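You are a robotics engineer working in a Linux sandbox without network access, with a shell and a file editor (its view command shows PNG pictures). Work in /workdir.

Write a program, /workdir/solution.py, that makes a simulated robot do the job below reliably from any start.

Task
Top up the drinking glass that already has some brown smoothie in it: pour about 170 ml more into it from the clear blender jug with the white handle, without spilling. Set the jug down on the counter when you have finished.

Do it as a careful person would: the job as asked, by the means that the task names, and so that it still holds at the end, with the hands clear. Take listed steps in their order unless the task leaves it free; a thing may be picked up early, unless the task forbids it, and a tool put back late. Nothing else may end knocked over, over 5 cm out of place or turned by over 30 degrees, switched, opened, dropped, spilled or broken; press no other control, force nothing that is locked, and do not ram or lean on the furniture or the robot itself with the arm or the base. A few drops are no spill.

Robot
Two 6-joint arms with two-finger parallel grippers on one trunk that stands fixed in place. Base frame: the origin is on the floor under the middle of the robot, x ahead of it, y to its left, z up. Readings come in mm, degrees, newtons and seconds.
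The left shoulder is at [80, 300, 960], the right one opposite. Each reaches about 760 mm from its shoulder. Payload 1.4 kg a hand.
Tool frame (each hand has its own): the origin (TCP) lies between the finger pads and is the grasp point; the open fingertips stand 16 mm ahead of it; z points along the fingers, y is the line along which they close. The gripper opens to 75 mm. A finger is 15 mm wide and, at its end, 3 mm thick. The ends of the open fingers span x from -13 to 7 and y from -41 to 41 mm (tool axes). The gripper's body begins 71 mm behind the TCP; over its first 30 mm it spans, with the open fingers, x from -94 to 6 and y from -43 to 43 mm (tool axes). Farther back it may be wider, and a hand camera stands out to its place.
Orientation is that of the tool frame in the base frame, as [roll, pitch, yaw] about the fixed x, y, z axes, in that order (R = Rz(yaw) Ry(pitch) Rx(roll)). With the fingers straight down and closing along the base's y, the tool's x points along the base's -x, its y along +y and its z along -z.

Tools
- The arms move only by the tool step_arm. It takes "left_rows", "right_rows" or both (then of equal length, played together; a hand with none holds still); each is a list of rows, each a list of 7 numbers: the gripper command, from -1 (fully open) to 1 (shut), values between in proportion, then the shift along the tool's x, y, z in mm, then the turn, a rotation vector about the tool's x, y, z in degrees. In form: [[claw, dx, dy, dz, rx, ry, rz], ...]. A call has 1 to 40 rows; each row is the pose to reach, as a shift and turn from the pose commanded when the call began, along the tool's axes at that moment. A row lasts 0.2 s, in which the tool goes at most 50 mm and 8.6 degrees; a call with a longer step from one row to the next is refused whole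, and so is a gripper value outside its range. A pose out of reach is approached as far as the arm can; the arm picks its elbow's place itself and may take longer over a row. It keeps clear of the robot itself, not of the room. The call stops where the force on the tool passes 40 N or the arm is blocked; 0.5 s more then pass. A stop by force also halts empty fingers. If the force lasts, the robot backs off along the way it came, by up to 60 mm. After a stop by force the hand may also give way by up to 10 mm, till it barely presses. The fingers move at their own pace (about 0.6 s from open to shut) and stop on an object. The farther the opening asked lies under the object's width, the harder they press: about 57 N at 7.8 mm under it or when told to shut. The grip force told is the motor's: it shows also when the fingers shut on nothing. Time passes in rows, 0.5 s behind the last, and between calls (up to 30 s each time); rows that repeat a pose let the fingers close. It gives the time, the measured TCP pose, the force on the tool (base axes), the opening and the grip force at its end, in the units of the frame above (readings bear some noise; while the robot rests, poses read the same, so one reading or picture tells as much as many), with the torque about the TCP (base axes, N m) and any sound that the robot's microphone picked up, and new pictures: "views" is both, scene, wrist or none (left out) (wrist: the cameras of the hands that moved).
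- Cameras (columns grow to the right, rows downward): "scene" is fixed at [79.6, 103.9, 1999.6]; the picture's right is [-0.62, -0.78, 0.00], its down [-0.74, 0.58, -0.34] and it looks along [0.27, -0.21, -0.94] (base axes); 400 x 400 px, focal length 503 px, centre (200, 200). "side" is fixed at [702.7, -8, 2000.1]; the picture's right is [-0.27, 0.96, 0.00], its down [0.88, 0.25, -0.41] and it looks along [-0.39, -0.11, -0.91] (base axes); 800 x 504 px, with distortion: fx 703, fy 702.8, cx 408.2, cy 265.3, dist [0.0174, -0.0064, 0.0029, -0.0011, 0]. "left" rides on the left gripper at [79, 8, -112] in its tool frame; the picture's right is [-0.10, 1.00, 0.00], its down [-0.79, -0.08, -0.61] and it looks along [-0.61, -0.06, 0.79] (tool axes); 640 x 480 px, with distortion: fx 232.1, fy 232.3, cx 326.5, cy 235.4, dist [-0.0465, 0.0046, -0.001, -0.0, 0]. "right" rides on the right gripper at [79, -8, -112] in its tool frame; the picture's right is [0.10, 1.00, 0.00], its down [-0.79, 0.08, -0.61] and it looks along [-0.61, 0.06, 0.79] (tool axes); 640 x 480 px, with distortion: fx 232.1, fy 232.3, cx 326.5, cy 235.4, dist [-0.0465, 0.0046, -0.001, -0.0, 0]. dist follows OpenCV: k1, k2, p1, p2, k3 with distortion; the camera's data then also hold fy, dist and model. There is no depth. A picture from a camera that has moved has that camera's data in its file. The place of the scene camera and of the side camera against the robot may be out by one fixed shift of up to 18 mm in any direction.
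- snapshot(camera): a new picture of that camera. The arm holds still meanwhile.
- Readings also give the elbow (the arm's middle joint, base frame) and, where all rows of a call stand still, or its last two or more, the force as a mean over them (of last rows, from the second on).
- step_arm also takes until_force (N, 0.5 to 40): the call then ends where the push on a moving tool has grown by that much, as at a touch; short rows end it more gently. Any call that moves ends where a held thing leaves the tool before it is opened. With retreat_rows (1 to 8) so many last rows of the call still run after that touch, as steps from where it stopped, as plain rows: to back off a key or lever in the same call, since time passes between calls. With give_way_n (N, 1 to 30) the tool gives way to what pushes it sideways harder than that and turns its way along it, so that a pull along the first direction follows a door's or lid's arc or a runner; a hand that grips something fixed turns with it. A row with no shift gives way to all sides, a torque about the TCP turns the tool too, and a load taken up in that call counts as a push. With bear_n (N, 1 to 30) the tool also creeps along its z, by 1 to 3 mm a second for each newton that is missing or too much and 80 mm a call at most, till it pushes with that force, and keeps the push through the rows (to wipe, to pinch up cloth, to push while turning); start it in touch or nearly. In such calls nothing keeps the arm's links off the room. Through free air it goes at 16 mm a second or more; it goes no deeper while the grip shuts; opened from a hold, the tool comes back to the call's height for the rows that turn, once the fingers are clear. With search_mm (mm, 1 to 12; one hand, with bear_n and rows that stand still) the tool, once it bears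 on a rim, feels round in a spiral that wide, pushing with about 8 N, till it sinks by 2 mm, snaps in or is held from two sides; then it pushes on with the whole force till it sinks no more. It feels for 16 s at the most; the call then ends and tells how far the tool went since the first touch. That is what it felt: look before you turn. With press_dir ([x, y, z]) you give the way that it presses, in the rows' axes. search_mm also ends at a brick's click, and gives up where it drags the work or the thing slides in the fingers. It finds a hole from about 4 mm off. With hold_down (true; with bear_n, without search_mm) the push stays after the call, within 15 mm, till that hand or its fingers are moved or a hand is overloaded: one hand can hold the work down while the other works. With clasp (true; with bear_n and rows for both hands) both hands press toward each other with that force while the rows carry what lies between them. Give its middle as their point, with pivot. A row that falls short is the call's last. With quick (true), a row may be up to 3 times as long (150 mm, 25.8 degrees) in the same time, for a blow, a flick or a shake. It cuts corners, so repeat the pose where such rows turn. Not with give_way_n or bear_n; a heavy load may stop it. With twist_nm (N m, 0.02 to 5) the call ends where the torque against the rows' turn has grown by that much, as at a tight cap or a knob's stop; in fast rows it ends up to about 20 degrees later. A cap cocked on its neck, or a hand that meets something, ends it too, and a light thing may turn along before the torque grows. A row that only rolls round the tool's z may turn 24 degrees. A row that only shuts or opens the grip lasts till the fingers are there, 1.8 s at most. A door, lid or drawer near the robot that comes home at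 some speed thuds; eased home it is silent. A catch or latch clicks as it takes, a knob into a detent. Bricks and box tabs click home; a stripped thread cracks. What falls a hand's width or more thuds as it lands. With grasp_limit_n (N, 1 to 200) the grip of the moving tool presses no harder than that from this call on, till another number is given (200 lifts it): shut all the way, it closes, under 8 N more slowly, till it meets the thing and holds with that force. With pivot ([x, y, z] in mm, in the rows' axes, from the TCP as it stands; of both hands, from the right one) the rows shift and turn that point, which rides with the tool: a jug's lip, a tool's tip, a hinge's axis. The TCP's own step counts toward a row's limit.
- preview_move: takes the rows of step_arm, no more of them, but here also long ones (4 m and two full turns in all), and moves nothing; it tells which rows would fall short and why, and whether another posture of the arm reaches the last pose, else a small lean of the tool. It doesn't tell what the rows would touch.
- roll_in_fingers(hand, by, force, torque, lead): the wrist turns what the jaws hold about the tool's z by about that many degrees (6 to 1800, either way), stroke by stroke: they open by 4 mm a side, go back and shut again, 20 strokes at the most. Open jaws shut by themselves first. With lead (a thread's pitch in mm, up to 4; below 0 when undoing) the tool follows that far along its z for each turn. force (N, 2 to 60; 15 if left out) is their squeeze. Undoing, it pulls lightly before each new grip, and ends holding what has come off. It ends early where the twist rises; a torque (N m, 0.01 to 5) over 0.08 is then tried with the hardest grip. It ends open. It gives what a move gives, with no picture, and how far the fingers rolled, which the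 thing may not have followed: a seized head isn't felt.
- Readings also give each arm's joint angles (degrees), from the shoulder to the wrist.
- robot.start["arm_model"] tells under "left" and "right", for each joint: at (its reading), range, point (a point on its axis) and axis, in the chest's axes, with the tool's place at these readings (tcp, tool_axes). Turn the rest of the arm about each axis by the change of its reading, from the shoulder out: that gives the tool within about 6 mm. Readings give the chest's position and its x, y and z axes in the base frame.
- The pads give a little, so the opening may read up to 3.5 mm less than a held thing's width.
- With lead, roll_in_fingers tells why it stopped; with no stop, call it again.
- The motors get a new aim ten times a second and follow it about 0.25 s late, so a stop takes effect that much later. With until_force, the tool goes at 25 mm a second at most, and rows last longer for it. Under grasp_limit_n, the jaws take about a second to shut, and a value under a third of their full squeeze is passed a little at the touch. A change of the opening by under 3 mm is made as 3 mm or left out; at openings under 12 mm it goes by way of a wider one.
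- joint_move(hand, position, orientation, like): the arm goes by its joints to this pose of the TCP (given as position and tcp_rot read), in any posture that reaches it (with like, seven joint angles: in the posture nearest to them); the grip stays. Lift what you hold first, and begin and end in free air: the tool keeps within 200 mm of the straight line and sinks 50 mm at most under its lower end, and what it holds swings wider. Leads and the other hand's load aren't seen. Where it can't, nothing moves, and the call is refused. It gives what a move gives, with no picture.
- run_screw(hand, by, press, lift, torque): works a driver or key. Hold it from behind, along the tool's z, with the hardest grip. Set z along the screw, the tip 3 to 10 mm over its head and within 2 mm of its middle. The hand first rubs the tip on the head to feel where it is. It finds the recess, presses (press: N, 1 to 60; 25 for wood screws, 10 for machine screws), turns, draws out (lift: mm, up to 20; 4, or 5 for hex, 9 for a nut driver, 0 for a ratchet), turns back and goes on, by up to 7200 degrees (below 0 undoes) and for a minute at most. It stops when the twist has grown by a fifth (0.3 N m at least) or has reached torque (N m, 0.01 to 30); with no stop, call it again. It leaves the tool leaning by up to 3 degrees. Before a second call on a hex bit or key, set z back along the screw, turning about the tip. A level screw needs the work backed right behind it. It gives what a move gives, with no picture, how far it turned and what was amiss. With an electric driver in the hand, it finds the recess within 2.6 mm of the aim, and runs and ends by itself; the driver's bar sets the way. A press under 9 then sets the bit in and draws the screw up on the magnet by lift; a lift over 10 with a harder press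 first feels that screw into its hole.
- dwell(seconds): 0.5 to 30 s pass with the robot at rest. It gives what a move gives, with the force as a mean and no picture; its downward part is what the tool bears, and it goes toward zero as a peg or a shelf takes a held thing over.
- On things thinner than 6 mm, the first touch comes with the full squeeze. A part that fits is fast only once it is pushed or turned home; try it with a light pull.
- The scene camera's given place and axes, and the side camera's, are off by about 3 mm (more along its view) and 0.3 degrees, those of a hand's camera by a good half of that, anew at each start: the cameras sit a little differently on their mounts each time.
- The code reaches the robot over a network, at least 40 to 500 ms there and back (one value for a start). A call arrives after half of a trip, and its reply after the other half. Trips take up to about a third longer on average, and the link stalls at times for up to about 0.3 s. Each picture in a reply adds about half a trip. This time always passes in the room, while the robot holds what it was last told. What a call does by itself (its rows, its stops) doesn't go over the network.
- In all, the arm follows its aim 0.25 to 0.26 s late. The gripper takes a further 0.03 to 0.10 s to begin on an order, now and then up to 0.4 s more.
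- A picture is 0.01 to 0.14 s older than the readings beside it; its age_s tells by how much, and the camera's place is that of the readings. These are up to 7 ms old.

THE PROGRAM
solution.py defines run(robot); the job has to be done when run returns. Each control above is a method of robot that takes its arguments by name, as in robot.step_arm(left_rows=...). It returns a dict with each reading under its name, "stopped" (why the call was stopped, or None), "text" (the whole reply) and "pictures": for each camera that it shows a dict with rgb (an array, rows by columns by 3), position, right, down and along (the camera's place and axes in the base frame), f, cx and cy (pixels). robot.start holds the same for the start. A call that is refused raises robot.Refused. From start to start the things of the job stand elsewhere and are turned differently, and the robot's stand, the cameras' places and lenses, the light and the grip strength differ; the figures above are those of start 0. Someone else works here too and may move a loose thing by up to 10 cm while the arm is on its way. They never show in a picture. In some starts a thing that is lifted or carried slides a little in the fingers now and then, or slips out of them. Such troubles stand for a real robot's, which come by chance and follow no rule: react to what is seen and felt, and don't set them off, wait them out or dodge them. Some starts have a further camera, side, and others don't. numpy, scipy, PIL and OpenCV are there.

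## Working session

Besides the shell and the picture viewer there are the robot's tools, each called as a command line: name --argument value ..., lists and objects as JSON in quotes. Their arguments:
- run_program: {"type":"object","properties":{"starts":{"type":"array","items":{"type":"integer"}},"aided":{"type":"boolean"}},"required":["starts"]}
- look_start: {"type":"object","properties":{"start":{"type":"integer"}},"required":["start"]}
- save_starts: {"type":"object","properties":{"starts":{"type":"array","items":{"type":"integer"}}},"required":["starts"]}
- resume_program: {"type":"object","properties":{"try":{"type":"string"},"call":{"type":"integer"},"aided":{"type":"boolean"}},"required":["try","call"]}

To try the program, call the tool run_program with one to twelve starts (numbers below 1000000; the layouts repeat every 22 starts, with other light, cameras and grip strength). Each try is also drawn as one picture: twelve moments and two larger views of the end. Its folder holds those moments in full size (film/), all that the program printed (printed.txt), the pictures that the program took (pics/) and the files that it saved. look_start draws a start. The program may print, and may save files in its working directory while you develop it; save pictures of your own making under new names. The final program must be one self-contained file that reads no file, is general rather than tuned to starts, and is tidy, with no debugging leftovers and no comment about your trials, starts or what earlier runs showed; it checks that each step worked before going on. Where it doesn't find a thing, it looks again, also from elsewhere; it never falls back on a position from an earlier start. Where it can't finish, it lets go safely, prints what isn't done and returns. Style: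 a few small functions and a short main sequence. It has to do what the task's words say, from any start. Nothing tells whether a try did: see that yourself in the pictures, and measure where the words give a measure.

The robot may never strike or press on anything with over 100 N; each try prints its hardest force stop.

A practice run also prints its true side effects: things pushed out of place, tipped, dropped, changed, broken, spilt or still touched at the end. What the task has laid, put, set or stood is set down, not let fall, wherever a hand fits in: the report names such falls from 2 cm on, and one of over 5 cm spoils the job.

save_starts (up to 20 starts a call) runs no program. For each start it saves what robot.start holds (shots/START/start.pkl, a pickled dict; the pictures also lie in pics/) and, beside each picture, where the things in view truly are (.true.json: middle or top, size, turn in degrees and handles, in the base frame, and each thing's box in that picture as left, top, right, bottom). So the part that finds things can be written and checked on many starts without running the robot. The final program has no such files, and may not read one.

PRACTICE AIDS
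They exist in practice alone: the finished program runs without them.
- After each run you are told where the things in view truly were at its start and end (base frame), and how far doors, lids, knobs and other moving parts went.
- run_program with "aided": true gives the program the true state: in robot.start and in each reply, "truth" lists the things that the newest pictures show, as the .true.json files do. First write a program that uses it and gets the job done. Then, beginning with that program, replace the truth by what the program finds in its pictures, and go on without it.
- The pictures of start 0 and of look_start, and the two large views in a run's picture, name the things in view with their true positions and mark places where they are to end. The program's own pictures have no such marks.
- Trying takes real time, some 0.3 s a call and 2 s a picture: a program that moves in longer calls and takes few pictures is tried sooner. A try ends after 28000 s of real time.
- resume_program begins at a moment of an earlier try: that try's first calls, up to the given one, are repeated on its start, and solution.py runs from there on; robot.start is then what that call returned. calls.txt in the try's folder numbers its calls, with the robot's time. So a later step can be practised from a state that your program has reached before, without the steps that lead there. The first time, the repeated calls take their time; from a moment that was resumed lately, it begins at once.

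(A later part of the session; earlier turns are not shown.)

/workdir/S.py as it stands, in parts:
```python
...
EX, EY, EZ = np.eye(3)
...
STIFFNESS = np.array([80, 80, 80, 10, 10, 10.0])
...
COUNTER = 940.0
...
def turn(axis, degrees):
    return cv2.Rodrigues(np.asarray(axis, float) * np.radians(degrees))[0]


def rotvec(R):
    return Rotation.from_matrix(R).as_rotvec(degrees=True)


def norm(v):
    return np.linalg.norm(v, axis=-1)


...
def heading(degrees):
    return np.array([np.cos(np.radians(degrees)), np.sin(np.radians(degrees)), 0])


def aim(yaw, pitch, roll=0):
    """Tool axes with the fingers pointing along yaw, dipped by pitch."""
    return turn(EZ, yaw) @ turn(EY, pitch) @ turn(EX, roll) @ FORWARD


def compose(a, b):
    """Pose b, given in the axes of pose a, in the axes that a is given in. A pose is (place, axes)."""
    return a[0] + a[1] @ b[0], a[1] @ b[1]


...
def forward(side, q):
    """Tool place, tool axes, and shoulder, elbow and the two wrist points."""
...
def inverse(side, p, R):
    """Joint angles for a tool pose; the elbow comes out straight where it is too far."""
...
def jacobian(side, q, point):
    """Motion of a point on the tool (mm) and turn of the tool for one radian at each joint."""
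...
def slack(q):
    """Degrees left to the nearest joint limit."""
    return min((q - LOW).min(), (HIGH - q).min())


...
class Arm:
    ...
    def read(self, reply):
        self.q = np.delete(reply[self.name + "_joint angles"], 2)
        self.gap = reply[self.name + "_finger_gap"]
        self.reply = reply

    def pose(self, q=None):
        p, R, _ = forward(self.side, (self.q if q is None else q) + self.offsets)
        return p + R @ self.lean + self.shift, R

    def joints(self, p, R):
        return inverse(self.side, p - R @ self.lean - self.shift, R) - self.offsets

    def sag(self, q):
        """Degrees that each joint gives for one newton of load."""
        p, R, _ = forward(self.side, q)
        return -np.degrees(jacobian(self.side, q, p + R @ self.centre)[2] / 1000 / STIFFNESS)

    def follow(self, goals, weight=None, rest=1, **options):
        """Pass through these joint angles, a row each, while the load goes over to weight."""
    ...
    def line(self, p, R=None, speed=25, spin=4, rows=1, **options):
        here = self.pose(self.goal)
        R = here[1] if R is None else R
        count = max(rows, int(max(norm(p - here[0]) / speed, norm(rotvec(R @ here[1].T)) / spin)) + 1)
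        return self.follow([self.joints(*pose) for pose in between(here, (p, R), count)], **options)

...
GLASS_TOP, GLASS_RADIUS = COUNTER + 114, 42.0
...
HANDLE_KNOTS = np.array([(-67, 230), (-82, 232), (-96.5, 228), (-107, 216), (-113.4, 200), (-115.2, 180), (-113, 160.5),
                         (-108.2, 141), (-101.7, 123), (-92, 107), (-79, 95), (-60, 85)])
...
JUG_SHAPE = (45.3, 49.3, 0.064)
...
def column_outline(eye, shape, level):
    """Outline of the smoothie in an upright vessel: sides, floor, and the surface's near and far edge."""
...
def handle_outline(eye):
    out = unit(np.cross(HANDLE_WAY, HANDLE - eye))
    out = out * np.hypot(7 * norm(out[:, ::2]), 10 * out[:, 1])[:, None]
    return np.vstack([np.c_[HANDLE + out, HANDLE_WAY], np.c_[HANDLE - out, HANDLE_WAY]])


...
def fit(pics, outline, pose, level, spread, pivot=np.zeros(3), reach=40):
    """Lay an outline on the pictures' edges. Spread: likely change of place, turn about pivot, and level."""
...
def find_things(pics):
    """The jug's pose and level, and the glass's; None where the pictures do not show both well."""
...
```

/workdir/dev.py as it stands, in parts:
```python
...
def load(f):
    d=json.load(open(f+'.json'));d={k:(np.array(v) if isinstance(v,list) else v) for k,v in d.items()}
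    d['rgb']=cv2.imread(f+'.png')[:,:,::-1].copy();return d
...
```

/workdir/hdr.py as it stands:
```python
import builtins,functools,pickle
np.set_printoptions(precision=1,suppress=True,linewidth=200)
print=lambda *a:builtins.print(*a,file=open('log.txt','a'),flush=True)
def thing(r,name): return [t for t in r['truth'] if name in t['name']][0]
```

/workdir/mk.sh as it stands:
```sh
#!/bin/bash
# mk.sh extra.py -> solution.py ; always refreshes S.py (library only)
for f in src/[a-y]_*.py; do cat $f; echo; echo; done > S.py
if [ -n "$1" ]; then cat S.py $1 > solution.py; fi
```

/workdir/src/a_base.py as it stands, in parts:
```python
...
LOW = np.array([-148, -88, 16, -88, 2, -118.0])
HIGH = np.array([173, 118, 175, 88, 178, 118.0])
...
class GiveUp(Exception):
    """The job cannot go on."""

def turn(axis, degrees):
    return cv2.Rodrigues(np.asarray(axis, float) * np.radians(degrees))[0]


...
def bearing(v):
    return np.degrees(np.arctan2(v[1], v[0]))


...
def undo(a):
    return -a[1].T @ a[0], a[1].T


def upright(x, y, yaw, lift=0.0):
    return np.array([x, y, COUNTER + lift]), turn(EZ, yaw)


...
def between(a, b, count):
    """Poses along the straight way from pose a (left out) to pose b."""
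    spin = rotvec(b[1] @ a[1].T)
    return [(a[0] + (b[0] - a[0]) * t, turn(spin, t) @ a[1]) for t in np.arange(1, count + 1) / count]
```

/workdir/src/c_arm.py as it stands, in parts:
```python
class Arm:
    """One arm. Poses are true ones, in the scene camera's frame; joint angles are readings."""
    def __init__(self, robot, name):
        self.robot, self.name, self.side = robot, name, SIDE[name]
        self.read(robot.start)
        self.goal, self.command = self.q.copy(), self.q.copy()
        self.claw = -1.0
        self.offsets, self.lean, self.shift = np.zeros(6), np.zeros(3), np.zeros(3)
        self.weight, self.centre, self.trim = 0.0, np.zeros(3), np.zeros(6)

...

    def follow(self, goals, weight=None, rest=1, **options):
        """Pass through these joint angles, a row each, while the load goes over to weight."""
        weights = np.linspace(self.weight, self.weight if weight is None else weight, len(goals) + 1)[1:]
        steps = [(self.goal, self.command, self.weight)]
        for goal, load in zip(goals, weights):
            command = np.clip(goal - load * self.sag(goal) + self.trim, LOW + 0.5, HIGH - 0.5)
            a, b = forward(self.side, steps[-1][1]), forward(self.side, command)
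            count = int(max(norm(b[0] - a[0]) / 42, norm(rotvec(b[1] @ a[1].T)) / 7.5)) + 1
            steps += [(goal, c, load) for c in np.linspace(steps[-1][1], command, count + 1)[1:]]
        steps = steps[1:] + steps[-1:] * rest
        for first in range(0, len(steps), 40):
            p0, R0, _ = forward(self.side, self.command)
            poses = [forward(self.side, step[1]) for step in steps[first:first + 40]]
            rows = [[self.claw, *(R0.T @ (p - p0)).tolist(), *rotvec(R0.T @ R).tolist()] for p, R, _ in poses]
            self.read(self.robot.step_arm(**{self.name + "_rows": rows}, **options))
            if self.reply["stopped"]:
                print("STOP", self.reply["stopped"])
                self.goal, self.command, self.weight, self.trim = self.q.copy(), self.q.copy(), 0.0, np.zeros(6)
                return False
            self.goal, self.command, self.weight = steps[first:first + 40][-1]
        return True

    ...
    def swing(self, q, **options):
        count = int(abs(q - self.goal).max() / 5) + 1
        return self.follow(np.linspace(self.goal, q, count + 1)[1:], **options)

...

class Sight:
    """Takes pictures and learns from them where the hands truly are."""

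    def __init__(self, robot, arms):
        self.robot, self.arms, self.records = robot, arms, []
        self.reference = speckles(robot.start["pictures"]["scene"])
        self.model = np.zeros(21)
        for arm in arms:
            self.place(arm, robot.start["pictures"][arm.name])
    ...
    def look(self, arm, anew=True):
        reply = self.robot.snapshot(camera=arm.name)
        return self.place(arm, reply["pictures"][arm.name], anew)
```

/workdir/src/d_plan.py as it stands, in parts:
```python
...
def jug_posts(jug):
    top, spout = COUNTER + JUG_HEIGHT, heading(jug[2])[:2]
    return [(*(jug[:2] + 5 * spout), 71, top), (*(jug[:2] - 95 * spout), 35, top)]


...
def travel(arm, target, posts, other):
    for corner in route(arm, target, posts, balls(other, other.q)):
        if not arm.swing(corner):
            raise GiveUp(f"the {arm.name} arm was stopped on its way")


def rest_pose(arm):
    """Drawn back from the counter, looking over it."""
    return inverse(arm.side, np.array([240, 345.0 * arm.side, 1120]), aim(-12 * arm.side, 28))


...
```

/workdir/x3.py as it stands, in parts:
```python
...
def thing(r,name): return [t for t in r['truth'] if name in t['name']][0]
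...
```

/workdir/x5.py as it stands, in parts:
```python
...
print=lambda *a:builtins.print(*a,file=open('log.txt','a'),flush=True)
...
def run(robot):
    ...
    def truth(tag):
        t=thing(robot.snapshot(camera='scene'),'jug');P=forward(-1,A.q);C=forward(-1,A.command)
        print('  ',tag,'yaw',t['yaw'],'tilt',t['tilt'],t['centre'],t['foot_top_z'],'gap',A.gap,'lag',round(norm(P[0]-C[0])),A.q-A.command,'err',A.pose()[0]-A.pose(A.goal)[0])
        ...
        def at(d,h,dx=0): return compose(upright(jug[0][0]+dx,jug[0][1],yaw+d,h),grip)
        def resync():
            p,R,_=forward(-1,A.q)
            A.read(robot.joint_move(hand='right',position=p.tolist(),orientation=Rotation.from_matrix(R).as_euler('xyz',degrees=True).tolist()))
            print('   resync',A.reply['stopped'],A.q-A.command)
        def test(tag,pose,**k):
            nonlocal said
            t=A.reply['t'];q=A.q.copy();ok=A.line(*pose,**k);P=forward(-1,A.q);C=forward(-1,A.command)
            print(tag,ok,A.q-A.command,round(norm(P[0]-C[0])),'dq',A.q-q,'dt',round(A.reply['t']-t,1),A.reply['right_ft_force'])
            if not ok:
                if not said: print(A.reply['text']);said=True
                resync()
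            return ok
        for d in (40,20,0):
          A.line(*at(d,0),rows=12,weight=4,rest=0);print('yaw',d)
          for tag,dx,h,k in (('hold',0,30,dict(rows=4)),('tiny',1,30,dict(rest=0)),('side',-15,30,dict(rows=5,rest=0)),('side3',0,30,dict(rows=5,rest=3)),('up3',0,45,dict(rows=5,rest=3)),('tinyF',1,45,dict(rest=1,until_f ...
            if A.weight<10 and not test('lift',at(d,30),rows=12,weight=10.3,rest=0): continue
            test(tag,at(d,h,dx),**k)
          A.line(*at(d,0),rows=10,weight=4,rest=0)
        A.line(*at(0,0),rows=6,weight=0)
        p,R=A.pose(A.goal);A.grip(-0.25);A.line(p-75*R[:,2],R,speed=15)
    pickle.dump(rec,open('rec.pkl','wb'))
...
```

```bash
cd /workdir; python3 - <<'E'
s=open('x5.py').read()
a=s.index("        def test(");b=s.index("        A.line(*at(0,0),rows=6,weight=0)")
s=s[:a]+'''        def test(tag,dp,**k):
            t=A.reply['t'];P0=forward(-1,A.q)[0];C0=forward(-1,A.command)[0];p,R=A.pose(A.goal)
            if isinstance(dp,list): ok=A.line(p+dp,**k)
            else: ok=A.follow([A.joints(p+d,R) for d in dp],**k)
            P=forward(-1,A.q)[0];C=forward(-1,A.command)[0]
            print(tag,k,'OK' if ok else 'BLOCK','lag',round(norm(P0-C0)),round(norm(P-C)),'moved',P-P0,'dt',round(A.reply['t']-t,1))
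            if not ok: resync()
            return ok
        X=[-15,0,0];r0=dict(rows=5,rest=0)
        for tag,dp,k in (('x',X,r0),('x',X,dict(r0,until_force=40)),('x',X,dict(r0,give_way_n=30)),('x',X,dict(r0,twist_nm=5)),('x',X,dict(r0,quick=True)),('x',X,dict(rows=5,rest=5)),
              ('x3',[-3,0,0],r0),('x6',[-6,0,0],r0),('x40',[-40,0,0],r0),('+x',[15,0,0],r0),('y',[0,-15,0],r0),('y',[0,-15,0],dict(rows=5,rest=4)),('z',[0,0,-10],r0),('z',[0,0,-10],dict(rows=5,rest=4)),('z3',[0,0,3],r0),
              ('xz',np.array([[-4,0,0],[-8,0,0],[-12,0,0],[-15,0,0],[-15,0,-3],[-15,0,-3],[-15,0,3]]),dict(rest=0))):
            A.line(*at(0,0),rows=8,weight=4,rest=0)
            if A.line(*at(0,30),rows=12,weight=10.3,rest=0): test(tag,dp,**k)
            else: resync()
'''+s[b:]
s=s.replace("            print('   resync',A.reply['stopped'],A.q-A.command)\n","")
open('x5.py','w').write(s)
E
./mk.sh x5.py
```

```text
(no output)
```

run_program --starts '[15]' --aided true

```text
start 15: the program ran to its end; ended at 161 s after 79 calls; force stops 0; side effects: jug is still touched; picture: runs/019_start15/film.png
truly, at the start (base frame, mm): blender jug middle [559.0, -155.0, 1063.0], turned 85.0 degrees; patterned glass middle [513.0, 59.0, 997.0], turned 89.0 degrees; top left drawer middle [624.0, 445.0, 813.0], slid to 0.0 (shut 0.0, open 475.0); pulse button middle [653.0, 540.0, 986.0], slid to -0.0 (shut 0.0, open 4.0)
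truly, at the end (base frame, mm): blender jug middle [483.0, -165.0, 1064.0], turned 92.0 degrees; patterned glass middle [513.0, 59.0, 997.0], turned 89.0 degrees; spinach leaf middle [693.0, -413.0, 960.0], turned -101.0 degrees; blender lid middle [780.0, -270.0, 964.0], turned -90.0 degrees; spinach leaf middle [768.0, -374.0, 959.0], turned 21.0 degrees; wooden board middle [735.0, -472.0, 948.0], turned -90.0 degrees; spinach leaf middle [767.0, -441.0, 959.0], turned 38.0 degrees; spinach leaf middle [706.0, -536.0, 958.0], turned -124.0 degrees; spinach leaf middle [784.0, -488.0, 960.0], turned -128.0 degrees
truly, parts that move: top left drawer slides from 0 (shut) to 475 (open) mm: 0 at the start, 0 to 0 on the way, 0 at the end; pulse button slides from 0 (shut) to 4 (open) mm: -0 at the start, -0 to -0 on the way, -0 at the end
```

```bash
cd /workdir; grep -v -e pre -e ' open' -e ' shut' runs/019_start15/log.txt | cut -c1-130 | sed 's/(right hand): the arm was//;s/; the commanded.*//'
```

```text
[ 567.6 -127.5  940. ] 86.08152315252858 107.25680134251901 [np.float64(0.4336706710793239), np.float64(0.4502251094125749)]
== 178 3 20 0
STOP stopped in row 5  blocked
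x {'rows': 5, 'rest': 0} BLOCK lag 117 0 moved [-16.   -6.4 -17.6] dt 2.2
STOP stopped in row 5  blocked
x {'rows': 5, 'rest': 0, 'until_force': 40} BLOCK lag 113 0 moved [-15.9  -5.3 -17.5] dt 2.2
STOP stopped in row 5  blocked
x {'rows': 5, 'rest': 0, 'give_way_n': 30} BLOCK lag 111 0 moved [-15.1  -5.4 -19.4] dt 2.5
STOP stopped in row 5  blocked
x {'rows': 5, 'rest': 0, 'twist_nm': 5} BLOCK lag 109 0 moved [-16.3  -4.7 -22.4] dt 2.2
x {'rows': 5, 'rest': 0, 'quick': True} OK lag 110 103 moved [-8.  1.  5.] dt 1.7
STOP stopped in row 10  blocked
x {'rows': 5, 'rest': 5} BLOCK lag 109 0 moved [-16.8  -7.6 -21.4] dt 3.2
STOP stopped in row 5  blocked
x3 {'rows': 5, 'rest': 0} BLOCK lag 105 0 moved [ -8.5  -7.6 -23.9] dt 2.2
STOP stopped in row 5  blocked
x6 {'rows': 5, 'rest': 0} BLOCK lag 103 0 moved [ -9.4  -4.9 -26.2] dt 2.2
x40 {'rows': 5, 'rest': 0} OK lag 102 97 moved [-33.9   1.2   1.7] dt 1.7
+x {'rows': 5, 'rest': 0} OK lag 104 103 moved [13.4  0.7  3.1] dt 1.7
STOP stopped in row 5  blocked
y {'rows': 5, 'rest': 0} BLOCK lag 108 0 moved [ -6.7 -18.3 -23.1] dt 2.2
y {'rows': 5, 'rest': 4} OK lag 104 103 moved [  2.2 -12.5  -0.4] dt 2.5
STOP stopped in row 5  blocked
z {'rows': 5, 'rest': 0} BLOCK lag 104 0 moved [ -7.4  -5.  -26. ] dt 2.2
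STOP stopped in row 9  blocked
z {'rows': 5, 'rest': 4} BLOCK lag 107 0 moved [ -6.5  -5.4 -24.5] dt 3.0
z3 {'rows': 5, 'rest': 0} OK lag 102 102 moved [-0.  -0.   3.3] dt 1.7
STOP stopped in row 12  blocked
```

```bash
cd /workdir; python3 - <<'E'
s=open('x5.py').read()
s=s.replace("r0=dict(rows=5,rest=0)","r0=dict(rows=5,rest=0,quick=True)")
a=s.index("        for tag,dp,k in (");b=s.index("        A.line(*at(0,0),rows=6,weight=0)")
s=s[:a]+'''        A.line(*at(0,40),rows=14,weight=10.3,rest=3,quick=True);truth('up')
        for tag,dp,k in (('x',X,r0),('+x',[15,0,0],r0),('x',X,dict(r0,rest=4)),('+x',[15,0,0],r0),('x3',[-3,0,0],r0),('x6',[-6,0,0],r0),('+x',[9,0,0],r0),('y',[0,-15,0],r0),('y',[0,15,0],dict(r0,rest=4)),('z',[0,0,-10],r0),('z',[0,0,10],r0),('z',[0,0,-10],dict(r0,rest=4)),('z3',[0,0,3],r0),('0',[0,0,0],r0),('0',[0,0,0],dict(rows=3))):
            if not test(tag,dp,**k): break
        A.line(*at(0,0),rows=10,weight=4,rest=0,quick=True)
'''+s[b:]
open('x5.py','w').write(s)
E
./mk.sh x5.py
```

```text
(no output)
```

run_program --starts '[15]' --aided true

```text
start 15: the program ran to its end; ended at 40 s after 26 calls; force stops 0; side effects: none; picture: runs/020_start15/film.png
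truly, at the start (base frame, mm): blender jug middle [559.0, -155.0, 1063.0], turned 85.0 degrees; patterned glass middle [513.0, 59.0, 997.0], turned 89.0 degrees; top left drawer middle [624.0, 445.0, 813.0], slid to 0.0 (shut 0.0, open 475.0); pulse button middle [653.0, 540.0, 986.0], slid to -0.0 (shut 0.0, open 4.0)
truly, at the end (base frame, mm): blender jug middle [550.0, -164.0, 1063.0], turned 89.0 degrees; patterned glass middle [513.0, 59.0, 997.0], turned 89.0 degrees; spinach leaf middle [693.0, -413.0, 960.0], turned -101.0 degrees; blender lid middle [780.0, -270.0, 964.0], turned -90.0 degrees; spinach leaf middle [768.0, -374.0, 959.0], turned 21.0 degrees; wooden board middle [735.0, -472.0, 948.0], turned -90.0 degrees; spinach leaf middle [767.0, -441.0, 959.0], turned 38.0 degrees; spinach leaf middle [706.0, -536.0, 958.0], turned -124.0 degrees; spinach leaf middle [784.0, -488.0, 960.0], turned -128.0 degrees
truly, parts that move: top left drawer slides from 0 (shut) to 475 (open) mm: 0 at the start, 0 to 0 on the way, 0 at the end; pulse button slides from 0 (shut) to 4 (open) mm: -0 at the start, -0 to -0 on the way, -0 at the end
```

```bash
cd /workdir; grep -v -e pre -e ' open' -e ' shut' runs/020_start15/log.txt | cut -c1-170 | sed 's/(right hand): the arm was//;s/; the commanded.*//'
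```

```text
[ 567.5 -127.6  940. ] 86.08096346069763 107.10925463210165 [np.float64(0.4337887713242944), np.float64(0.449086405922531)]
== 178 3 20 0
   up yaw 81.0 tilt 2 [567.0, -160.0, 1093.0] [967.0, 1219.0] gap 16.8 lag 116 [ 0.   3.3  4.3 13.7  1.3 -5.7] err [ 0.6 -1.2 -0.5]
STOP stopped in row 5  blocked
x {'rows': 5, 'rest': 0, 'quick': True} BLOCK lag 116 0 moved [-17.5  -6.2 -23.2] dt 2.5
```

```bash
cd /workdir; python3 - <<'E'
s=open('x5.py').read()
a=s.index("        A.line(*at(0,40),rows=14");b=s.index("        A.line(*at(0,0),rows=6,weight=0)")
s=s[:a]+'''        A.line(*at(42,0),rows=12,weight=4,rest=0);A.line(*at(42,30),rows=12,weight=10.3,rest=0);truth('up')
        def lag():
            P=forward(-1,A.q);C=forward(-1,A.command);return round(norm(P[0]-C[0])),round(norm(rotvec(P[1]@C[1].T)),1),A.q-A.command
        for d in np.arange(42,-10,-3.):
            if not A.line(*at(d,34),rows=2,rest=0): break
            a=lag()
            if not A.line(*at(d,30,-4),rows=2,rest=2): break
            print(d,a,lag())
        print('end',d,a)
        resync()
'''+s[b:]
open('x6.py','w').write(s)
E
./mk.sh x6.py; cat > p8.py <<'E'
from devs import *
import json
LIP=np.array([75,0,245.])
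def grip_of(side,pitch): 
    R=aim(-90*side,pitch);return np.array([-115.2,0,178])+3*R[:,2],R
def pour_pose(g,b,t):
    R=turn(EZ,b)@turn(EY,t);c,s=np.cos(np.radians(t)),np.sin(np.radians(t))
    lip=np.r_[g[:2],max(GLASS_TOP+30,COUNTER+30+245*c-17*s)]-heading(b)*(15+max(0,30-t)*1.5)
    return lip-R@LIP,R
def lag(side,pose,grip,t,w=10.3):
    q=inverse(side,*compose(pose,grip));com=pose[0]+pose[1]@[0.2*t,0,95+0.3*t]
    c=q+w*np.degrees(jacobian(side,q,com)[2]/1000/STIFFNESS)
    P,C=forward(side,q),forward(side,c)
    return min(slack(q),slack(c)),norm(P[0]-C[0]),norm(rotvec(P[1]@C[1].T))
if __name__=='__main__':
  for s in range(22):
    T=json.load(open(f'shots/{s}/pics/000_scene.true.json'))['things']
    g=np.array([t for t in T if 'patterned' in t['name']][0]['centre']);o=f'{s:2d} {g[:2]}'
    for pitch in (20,32):
      for arm in (1,-1):
        for side in (1,-1):
            best=(999,0,0)
            for b in range(0,360,10):
                r=np.array([lag(arm,pour_pose(g,b,t),grip_of(side,pitch),t,10.5 if t<70 else 9) for t in (0,20,40,60,78)])
                if r[:,0].min()>4: best=min(best,(round(r[:,1].max()),round(r[:,2].max()),b))
            o+=f" {'LR'[arm<0]}{'+-'[side<0]}{best[0]:4d},{best[1]:2d}@{best[2]:3d}"
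      o+=' |'
    print(o)
E
python3 p8.py
```

```text
 0 [437.  62.] L+  94,20@ 30 L-  94,20@270 R+ 104,20@110 R- 103,21@340 | L+  78,18@ 30 L-  80,17@260 R+  87,18@110 R-  88,18@330 |
 1 [515.  88.] L+ 101,20@ 40 L- 101,20@270 R+ 113,21@110 R- 113,21@330 | L+  85,18@ 40 L-  85,18@270 R+ 999, 0@  0 R- 999, 0@  0 |
 2 [541. 142.] L+ 102,20@ 50 L- 102,20@270 R+ 999, 0@  0 R- 999, 0@  0 | L+  86,18@ 50 L-  86,18@270 R+ 999, 0@  0 R- 999, 0@  0 |
 3 [547.  56.] L+ 106,21@ 40 L- 107,21@270 R+ 114,20@110 R- 115,21@330 | L+  91,19@ 40 L-  90,18@260 R+ 999, 0@  0 R- 999, 0@  0 |
 4 [685.  74.] L+ 999, 0@  0 L- 999, 0@  0 R+ 999, 0@  0 R- 999, 0@  0 | L+ 999, 0@  0 L- 999, 0@  0 R+ 999, 0@  0 R- 999, 0@  0 |
 5 [597. 157.] L+ 108,21@ 50 L- 108,21@280 R+ 999, 0@  0 R- 999, 0@  0 | L+  93,19@ 50 L-  93,19@280 R+ 999, 0@  0 R- 999, 0@  0 |
 6 [467. 123.] L+  94,20@ 40 L-  94,19@270 R+ 111,26@ 90 R- 113,21@340 | L+  78,18@ 40 L-  79,17@270 R+ 999, 0@  0 R- 999, 0@  0 |
 7 [698. 181.] L+ 999, 0@  0 L- 999, 0@  0 R+ 999, 0@  0 R- 999, 0@  0 | L+ 999, 0@  0 L- 999, 0@  0 R+ 999, 0@  0 R- 999, 0@  0 |
 8 [646. 198.] L+ 113,21@ 60 L- 113,21@280 R+ 999, 0@  0 R- 999, 0@  0 | L+ 999, 0@  0 L- 999, 0@  0 R+ 999, 0@  0 R- 999, 0@  0 |
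 9 [642. 155.] L+ 114,20@ 60 L- 115,21@280 R+ 999, 0@  0 R- 999, 0@  0 | L+ 999, 0@  0 L- 999, 0@  0 R+ 999, 0@  0 R- 999, 0@  0 |
10 [557.  82.] L+ 107,21@ 40 L- 106,21@270 R+ 116,21@110 R- 118,21@330 | L+  90,18@ 50 L-  90,19@270 R+ 999, 0@  0 R- 999, 0@  0 |
11 [638.  80.] L+ 116,21@ 50 L- 116,21@270 R+ 999, 0@  0 R- 999, 0@  0 | L+ 999, 0@  0 L- 999, 0@  0 R+ 999, 0@  0 R- 999, 0@  0 |
12 [547. 169.] L+ 101,20@ 50 L- 101,20@280 R+ 999, 0@  0 R- 999, 0@  0 | L+  85,18@ 50 L-  85,18@280 R+ 999, 0@  0 R- 999, 0@  0 |
13 [595. -14.] L+ 116,21@ 40 L- 116,21@260 R+ 115,21@100 R- 115,21@320 | L+ 999, 0@  0 L- 999, 0@  0 R+ 999, 0@  0 R- 999, 0@  0 |
14 [587. 124.] L+ 108,21@ 50 L- 106,26@300 R+ 999, 0@  0 R- 999, 0@  0 | L+  91,19@ 50 L-  90,18@270 R+ 999, 0@  0 R- 999, 0@  0 |
15 [513.  59.] L+ 103,20@ 40 L- 103,20@260 R+ 108,26@ 80 R- 111,21@330 | L+  86,18@ 40 L-  87,18@260 R+ 999, 0@  0 R- 999, 0@  0 |
16 [672. 222.] L+ 117,21@ 60 L- 116,21@280 R+ 999, 0@  0 R- 999, 0@  0 | L+ 999, 0@  0 L- 999, 0@  0 R+ 999, 0@  0 R- 999, 0@  0 |
17 [562.  20.] L+ 111,21@ 40 L- 111,20@260 R+ 113,21@100 R- 113,20@320 | L+ 999, 0@  0 L- 999, 0@  0 R+ 999, 0@  0 R- 999, 0@  0 |
18 [646. 254.] L+ 112,26@ 40 L- 113,21@290 R+ 999, 0@  0 R- 999, 0@  0 | L+ 999, 0@  0 L- 999, 0@  0 R+ 999, 0@  0 R- 999, 0@  0 |
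19 [524.  96.] L+ 101,21@ 40 L- 102,20@270 R+ 115,21@110 R- 115,21@330 | L+  86,19@ 40 L-  85,18@270 R+ 999, 0@  0 R- 999, 0@  0 |
20 [556. 262.] L+ 100,20@ 60 L- 101,20@290 R+ 999, 0@  0 R- 999, 0@  0 | L+  85,18@ 60 L-  84,18@290 R+ 999, 0@  0 R- 999, 0@  0 |
21 [627. 173.] L+ 110,26@ 30 L- 111,21@280 R+ 999, 0@  0 R- 999, 0@  0 | L+ 999, 0@  0 L- 999, 0@  0 R+ 999, 0@  0 R- 999, 0@  0 |
```

run_program --starts '[15]' --aided true

```text
start 15: the program ran to its end; ended at 52 s after 36 calls; force stops 0; side effects: none; picture: runs/021_start15/film.png
truly, at the start (base frame, mm): blender jug middle [559.0, -155.0, 1063.0], turned 85.0 degrees; patterned glass middle [513.0, 59.0, 997.0], turned 89.0 degrees; top left drawer middle [624.0, 445.0, 813.0], slid to 0.0 (shut 0.0, open 475.0); pulse button middle [653.0, 540.0, 986.0], slid to -0.0 (shut 0.0, open 4.0)
truly, at the end (base frame, mm): blender jug middle [565.0, -151.0, 1063.0], turned 84.0 degrees; patterned glass middle [513.0, 59.0, 997.0], turned 89.0 degrees; spinach leaf middle [693.0, -413.0, 960.0], turned -101.0 degrees; blender lid middle [780.0, -270.0, 964.0], turned -90.0 degrees; spinach leaf middle [768.0, -374.0, 959.0], turned 21.0 degrees; wooden board middle [735.0, -472.0, 948.0], turned -90.0 degrees; spinach leaf middle [767.0, -441.0, 959.0], turned 38.0 degrees; spinach leaf middle [706.0, -536.0, 958.0], turned -124.0 degrees; spinach leaf middle [784.0, -488.0, 960.0], turned -128.0 degrees
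truly, parts that move: top left drawer slides from 0 (shut) to 475 (open) mm: 0 at the start, 0 to 0 on the way, 0 at the end; pulse button slides from 0 (shut) to 4 (open) mm: -0 at the start, -0 to -0 on the way, -0 at the end
```

```bash
cd /workdir; grep -v -e pre -e ' open' -e ' shut' runs/021_start15/log.txt | sed 's/np.float64//g;s/array//g;s/(right hand): the arm was//;s/; the commanded.*//'
```

```text
[ 567.3 -127.6  940. ] 86.10058748055962 107.56140501502723 [(0.42550455112567936), (0.45096195479349166)]
== 178 3 20 0
   up yaw 123.0 tilt 3 [585.0, -153.0, 1081.0] [954.0, 1208.0] gap 17.1 lag 81 [-0.1  3.3  2.7  7.4  4.7 -6.3] err [ 1.4 -3.7  0.5]
42.0 (82, (12.0), ([-0.1,  2.9,  3.7,  6.7,  4.7, -6.3])) (90, (12.9), ([-0.1,  4.4,  2.4,  7.6,  4.7, -6.3]))
39.0 (95, (13.5), ([-0.1,  4.9,  2.3,  8. ,  3.8, -6. ])) (92, (13.5), ([-0.1,  4.7,  2.1,  8.3,  3.9, -6.1]))
36.0 (96, (14.1), ([-0.2,  5. ,  2. ,  8.5,  3.3, -6.6])) (96, (14.3), ([-0.2,  5. ,  1.8,  9.1,  3.3, -6.6]))
33.0 (100, (15.0), ([-0.2,  4.9,  2.2,  9.2,  2.9, -6.4])) (99, (15.1), ([-0.2,  4.7,  2.4,  9.2,  3.2, -6.2]))
30.0 (103, (15.9), ([-0.3,  4.8,  2.6,  9.4,  2.8, -6.2])) (102, (16.3), ([-0.1,  4.7,  2.4, 10.1,  3.1, -6.2]))
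STOP stopped in row 2  blocked
end 27.0 (103, (15.9), ([-0.3,  4.8,  2.6,  9.4,  2.8, -6.2]))
```

```bash
cd /workdir; python3 - <<'E'
s=open('x5.py').read()
a=s.index("        def test(");b=s.index("        A.line(*at(0,0),rows=6,weight=0)")
s=s[:a]+'''        def cmd(dp):
            p,R=A.pose(A.goal);g=A.joints(p+dp,R);return g,g-A.weight*A.sag(g)
        def send(cs,mode):
            p0,R0,_=forward(-1,A.command);pv=np.array([-44,0,-240.]) if mode=='pivot' else np.zeros(3)
            rows=[[1,*(R0.T@(p+R@pv-p0-R0@pv)).tolist(),*rotvec(R0.T@R).tolist()] for p,R,_ in [forward(-1,c) for c in cs]]
            if mode=='joint':
                p,R,_=forward(-1,cs[-1]);return robot.joint_move(hand='right',position=p.tolist(),orientation=Rotation.from_matrix(R).as_euler('xyz',degrees=True).tolist())
            k={'pivot':dict(pivot=pv.tolist()),'both':dict(left_rows=[[-1,0,0,0,0,0,0]]*len(rows))}.get(mode,{})
            return robot.step_arm(right_rows=rows,**k)
        for mode in ('bump','pivot','both','joint'):
            A.line(*at(0,0),rows=8,weight=4,rest=0)
            if not A.line(*at(0,40),rows=12,weight=10.3,rest=0): resync();continue
            for dp in ([-15,0,0],[0,0,-10],[15,0,0],[-3,0,0],[0,-15,0],[0,15,0],[-6,0,0],[0,0,10],[0,0,-5],[9,0,0],[0,0,0],[0,0,0]):
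                g,c=cmd(np.array(dp));cs=list(np.linspace(A.command,c,4)[1:]);t=A.reply['t'];P0=forward(-1,A.q)[0]
                if mode=='bump': cs+=[c+[0,0,0,0.5,0,0],c+[0,0,0,0.5,0,0],c-[0,0,0,1.5,0,0]]
                A.read(send(cs,mode));A.goal,A.command=g,cs[-1];P=forward(-1,A.q)[0]
                print(mode,dp,'BLOCK' if A.reply['stopped'] else 'ok',round(norm(P-forward(-1,A.command)[0])),P-P0,round(A.reply['t']-t,1))
                if A.reply['stopped']:
                    A.goal,A.command,A.weight=A.q.copy(),A.q.copy(),0;resync();break
        A.line(*at(0,0),rows=8,weight=4,rest=0)
'''+s[b:]
open('x6.py','w').write(s)
E
./mk.sh x6.py
```

```text
(no output)
```

run_program --starts '[15]' --aided true

```text
start 15: the program ran to its end; ended at 73 s after 48 calls; force stops 0; side effects: none; picture: runs/022_start15/film.png
truly, at the start (base frame, mm): blender jug middle [559.0, -155.0, 1063.0], turned 85.0 degrees; patterned glass middle [513.0, 59.0, 997.0], turned 89.0 degrees; top left drawer middle [624.0, 445.0, 813.0], slid to 0.0 (shut 0.0, open 475.0); pulse button middle [653.0, 540.0, 986.0], slid to -0.0 (shut 0.0, open 4.0)
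truly, at the end (base frame, mm): blender jug middle [551.0, -157.0, 1063.0], turned 94.0 degrees; patterned glass middle [513.0, 59.0, 997.0], turned 89.0 degrees; spinach leaf middle [693.0, -413.0, 960.0], turned -101.0 degrees; blender lid middle [780.0, -270.0, 964.0], turned -90.0 degrees; spinach leaf middle [768.0, -374.0, 959.0], turned 21.0 degrees; wooden board middle [735.0, -472.0, 948.0], turned -90.0 degrees; spinach leaf middle [767.0, -441.0, 959.0], turned 38.0 degrees; spinach leaf middle [706.0, -536.0, 958.0], turned -124.0 degrees; spinach leaf middle [784.0, -488.0, 960.0], turned -128.0 degrees
truly, parts that move: top left drawer slides from 0 (shut) to 475 (open) mm: 0 at the start, 0 to 0 on the way, 0 at the end; pulse button slides from 0 (shut) to 4 (open) mm: -0 at the start, -0 to -0 on the way, -0 at the end
```

```bash
cd /workdir; grep -v -e pre -e ' open' -e ' shut' runs/022_start15/log.txt | sed 's/np.float64//g;s/array//g;s/(right hand): the arm was//;s/; the commanded.*//'
```

```text
[ 567.8 -127.8  940. ] 85.88269292464835 107.09269131703445 [(0.43573752708694463), (0.4510308616398743)]
== 178 3 20 0
bump [-15, 0, 0] BLOCK 138 [-19.7  -4.3 -19.2] 2.5
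pivot [-15, 0, 0] BLOCK 133 [-18.9  -5.4 -24.3] 1.8
both [-15, 0, 0] BLOCK 133 [-19.1  -6.9 -27.5] 1.8
joint [-15, 0, 0] ok 112 [-10.4   1.2  -6.9] 1.0
joint [0, 0, -10] ok 114 [ -4.4  -0.9 -11.9] 0.9
joint [15, 0, 0] ok 115 [ 6.7 -0.   1.5] 1.0
joint [-3, 0, 0] ok 114 [-0.6  0.5  0.1] 0.9
joint [0, -15, 0] ok 113 [  3.  -14.1   0.3] 1.0
joint [0, 15, 0] ok 113 [-1.7 15.   0.5] 0.9
joint [-6, 0, 0] ok 113 [-0.9 -0.5 -0.3] 0.9
joint [0, 0, 10] ok 118 [-0.5 -0.1  4. ] 1.0
joint [0, 0, -5] ok 113 [-0.3  0.6  0.4] 0.9
joint [9, 0, 0] ok 113 [ 2.6 -0.1  1.3] 1.0
joint [0, 0, 0] ok 113 [0. 0. 0.] 0.9
joint [0, 0, 0] ok 113 [0. 0. 0.] 0.9
```

```bash
cd /workdir; python3 - <<'E'
s=open('src/c_arm.py').read()
a=s.index('    def follow(');b=s.index('class Sight')
s=s[:a]+'''    def go(self, goal, weight=None):
        """Go to these joint angles, aiming as much higher as the load pulls the arm down."""
        self.goal, self.weight = goal, self.weight if weight is None else weight
        self.command = np.clip(goal - self.weight * self.sag(goal) + self.trim, LOW + 1, HIGH - 1)
        p, R, _ = forward(self.side, self.command)
        angles = Rotation.from_matrix(R).as_euler("xyz", degrees=True)
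        self.read(self.robot.joint_move(hand=self.name, position=p.tolist(), orientation=angles.tolist(),
                                        like=np.insert(self.command, 2, 0).tolist()))
        if self.reply["stopped"]:
            self.goal, self.weight, self.trim = self.q.copy(), 0.0, np.zeros(6)
            raise Stopped(f"the {self.name} arm was {self.reply['stopped']}")

    def line(self, p, R=None, step=40, weight=None, count=1):
        here = self.pose(self.goal)
        R = here[1] if R is None else R
        count = max(count, int(max(norm(p - here[0]), 3 * norm(rotvec(R @ here[1].T))) / step) + 1)
        weights = np.linspace(self.weight, self.weight if weight is None else weight, count + 1)[1:]
        for pose, load in zip(between(here, (p, R), count), weights):
            self.go(self.joints(*pose), load)

    def settle(self, gain=0.8):
        self.trim = self.trim + gain * (self.goal - self.q)
        self.go(self.goal)

    def grip(self, claw):
        self.read(self.robot.step_arm(**{self.name + "_rows": [[claw, 0, 0, 0, 0, 0, 0]] * 5}))


'''+s[b:]
s=s.replace("        self.claw = -1.0\n","")
open('src/c_arm.py','w').write(s)
s=open('src/a_base.py').read()
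s=s.replace('''def turn(''','''class Stopped(Exception):
    """An arm met something."""


def turn(''',1)
open('src/a_base.py','w').write(s)
s=open('src/d_plan.py').read()
s=s.replace('''        if not arm.swing(corner):
            raise GiveUp(f"the {arm.name} arm was stopped on its way")
''','''        arm.go(corner)
''')
open('src/d_plan.py','w').write(s)
E
cat hdr.py - > x3.py <<'E'
def run(robot):
    L,A=Arm(robot,'left'),Arm(robot,'right');S=Sight(robot,(L,A));rec=[]
    for a,o in ((L,A),(A,L)):
        if a.q[2]>105: a.line(a.pose()[0]+[-30,0,130])
        travel(a,rest_pose(a),[],o);print(a.reply['t'],a.q-a.goal)
    pics=[S.look(L),S.look(A),robot.snapshot(camera='scene')['pictures']['scene']]
    jug,level,glass,depth,*sc=find_things(pics);home=jug;last=[0]
    def truth(tag):
        t=thing(robot.snapshot(camera='scene'),'jug');P=forward(-1,A.q);C=forward(-1,A.command)
        print('  ',tag,round(A.reply['t']-last[0],1),'yaw',t['yaw'],'tilt',t['tilt'],t['centre'],t['foot_top_z'][0],'gap',A.gap,'lag',round(norm(P[0]-C[0])),'err',A.pose()[0]-A.pose(A.goal)[0]);last[0]=A.reply['t']
    def ho(eye,l): return np.vstack([handle_outline(eye),column_outline(eye,JUG_SHAPE,l)[:21]])
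    first=True
    for z,deep,pitch,skew in PARAMS:
        print('==',z,deep,pitch,skew)
        G=np.array([np.interp(z,HANDLE_KNOTS[:4:-1,1],HANDLE_KNOTS[:4:-1,0]),0,z]);R=aim(-(90-skew),pitch);grip=(G+deep*R[:,2],R)
        A.grip(-0.25)
        for back in (75,45):
            p,R=compose(jug,grip)
            if first: travel(A,A.joints(p-back*R[:,2],R),jug_posts(np.r_[jug[0][:2],bearing(jug[1][:,0])]),L);first=False
            else: A.line(p-back*R[:,2],R)
            A.settle();pic=S.look(A,False)
            jug,lv,sc=fit([pic],jug_outline,jug,level,[6,6,4,1,1,3,1],G)
        A.line(*compose(jug,grip),step=20);A.settle()
        def inhand(tag,grip,spread=[5,5,5,3,3,3,0]):
            pic=S.look(A,False);j,lv,sc=fit([pic],ho,compose(pic['tool'],undo(grip)),level,spread,G)
            g=compose(undo(j),pic['tool']);rec.append((tag,pic,j,lv))
            print('   ',tag,'grip shift',g[0]-G,'jug turn',rotvec(grip0[1]@g[1].T),round(sc,2));return g
        grip0=grip;A.grip(1);grip=inhand('shut',grip);truth('shut')
        p,R=A.pose(A.goal);A.centre=compose(undo(grip),(np.array([0,0,95.]),np.eye(3)))[0]
        A.line(p+[0,0,5],count=3,weight=9);A.line(p+[0,0,35],count=2,weight=10.3)
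        A.settle();grip=inhand('lift',grip);truth('lift')
        yaw=bearing(jug[1][:,0])
        def pose(t,d=0):
            R=turn(EZ,yaw+d)@turn(EY,t);return compose((jug[0]+[0,0,35+60*np.sin(np.radians(t))]+heading(yaw)*-60*np.sin(np.radians(t)),R),grip)
        if first is False and len(rec)<3:
            A.line(*pose(0,-35),step=200);truth('yaw-35');A.line(*pose(0,-36));truth('-36');A.line(*pose(0,-35));truth('-35')
        A.line(*pose(0));truth('level')
        for t in np.arange(10,51,10): A.go(A.joints(*pose(t)))
        A.settle();g2=inhand('tilt',grip);truth('tilt')
        for t in np.arange(40,-1,-10): A.go(A.joints(*pose(t)))
        A.settle();grip=inhand('back',grip);truth('back')
        jug=upright(*home[0][:2],bearing(home[1][:,0]))
        p,R=compose(jug,grip)
        A.line(p+[0,0,12],R);A.settle();truth('low')
        A.line(p,R,step=5);A.trim*=0
        A.line(p,R,count=3,weight=0);truth('down')
        A.grip(-0.25);A.line(p-75*R[:,2],R);truth('out')
    pickle.dump(rec,open('rec.pkl','wb'))
PARAMS=[(178,3,10,0),(178,5,0,0),(178,0,20,0),(178,3,10,25),(178,3,10,-20)]
E
./mk.sh x3.py
```

```text
(no output)
```

run_program --starts '[15]' --aided true

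```text
start 15: the program ran to its end; ended at 250 s after 288 calls; force stops 0; side effects: none; picture: runs/023_start15/film.png
truly, at the start (base frame, mm): blender jug middle [559.0, -155.0, 1063.0], turned 85.0 degrees; patterned glass middle [513.0, 59.0, 997.0], turned 89.0 degrees; top left drawer middle [624.0, 445.0, 813.0], slid to 0.0 (shut 0.0, open 475.0); pulse button middle [653.0, 540.0, 986.0], slid to -0.0 (shut 0.0, open 4.0)
truly, at the end (base frame, mm): blender jug middle [553.0, -149.0, 1063.0], turned 102.0 degrees; patterned glass middle [513.0, 59.0, 997.0], turned 89.0 degrees; spinach leaf middle [693.0, -413.0, 960.0], turned -101.0 degrees; blender lid middle [780.0, -270.0, 964.0], turned -90.0 degrees; spinach leaf middle [768.0, -374.0, 959.0], turned 21.0 degrees; wooden board middle [735.0, -472.0, 948.0], turned -90.0 degrees; spinach leaf middle [767.0, -441.0, 959.0], turned 38.0 degrees; spinach leaf middle [706.0, -536.0, 958.0], turned -124.0 degrees
truly, parts that move: top left drawer slides from 0 (shut) to 475 (open) mm: 0 at the start, 0 to 0 on the way, 0 at the end; pulse button slides from 0 (shut) to 4 (open) mm: -0 at the start, -0 to -0 on the way, -0 at the end
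```

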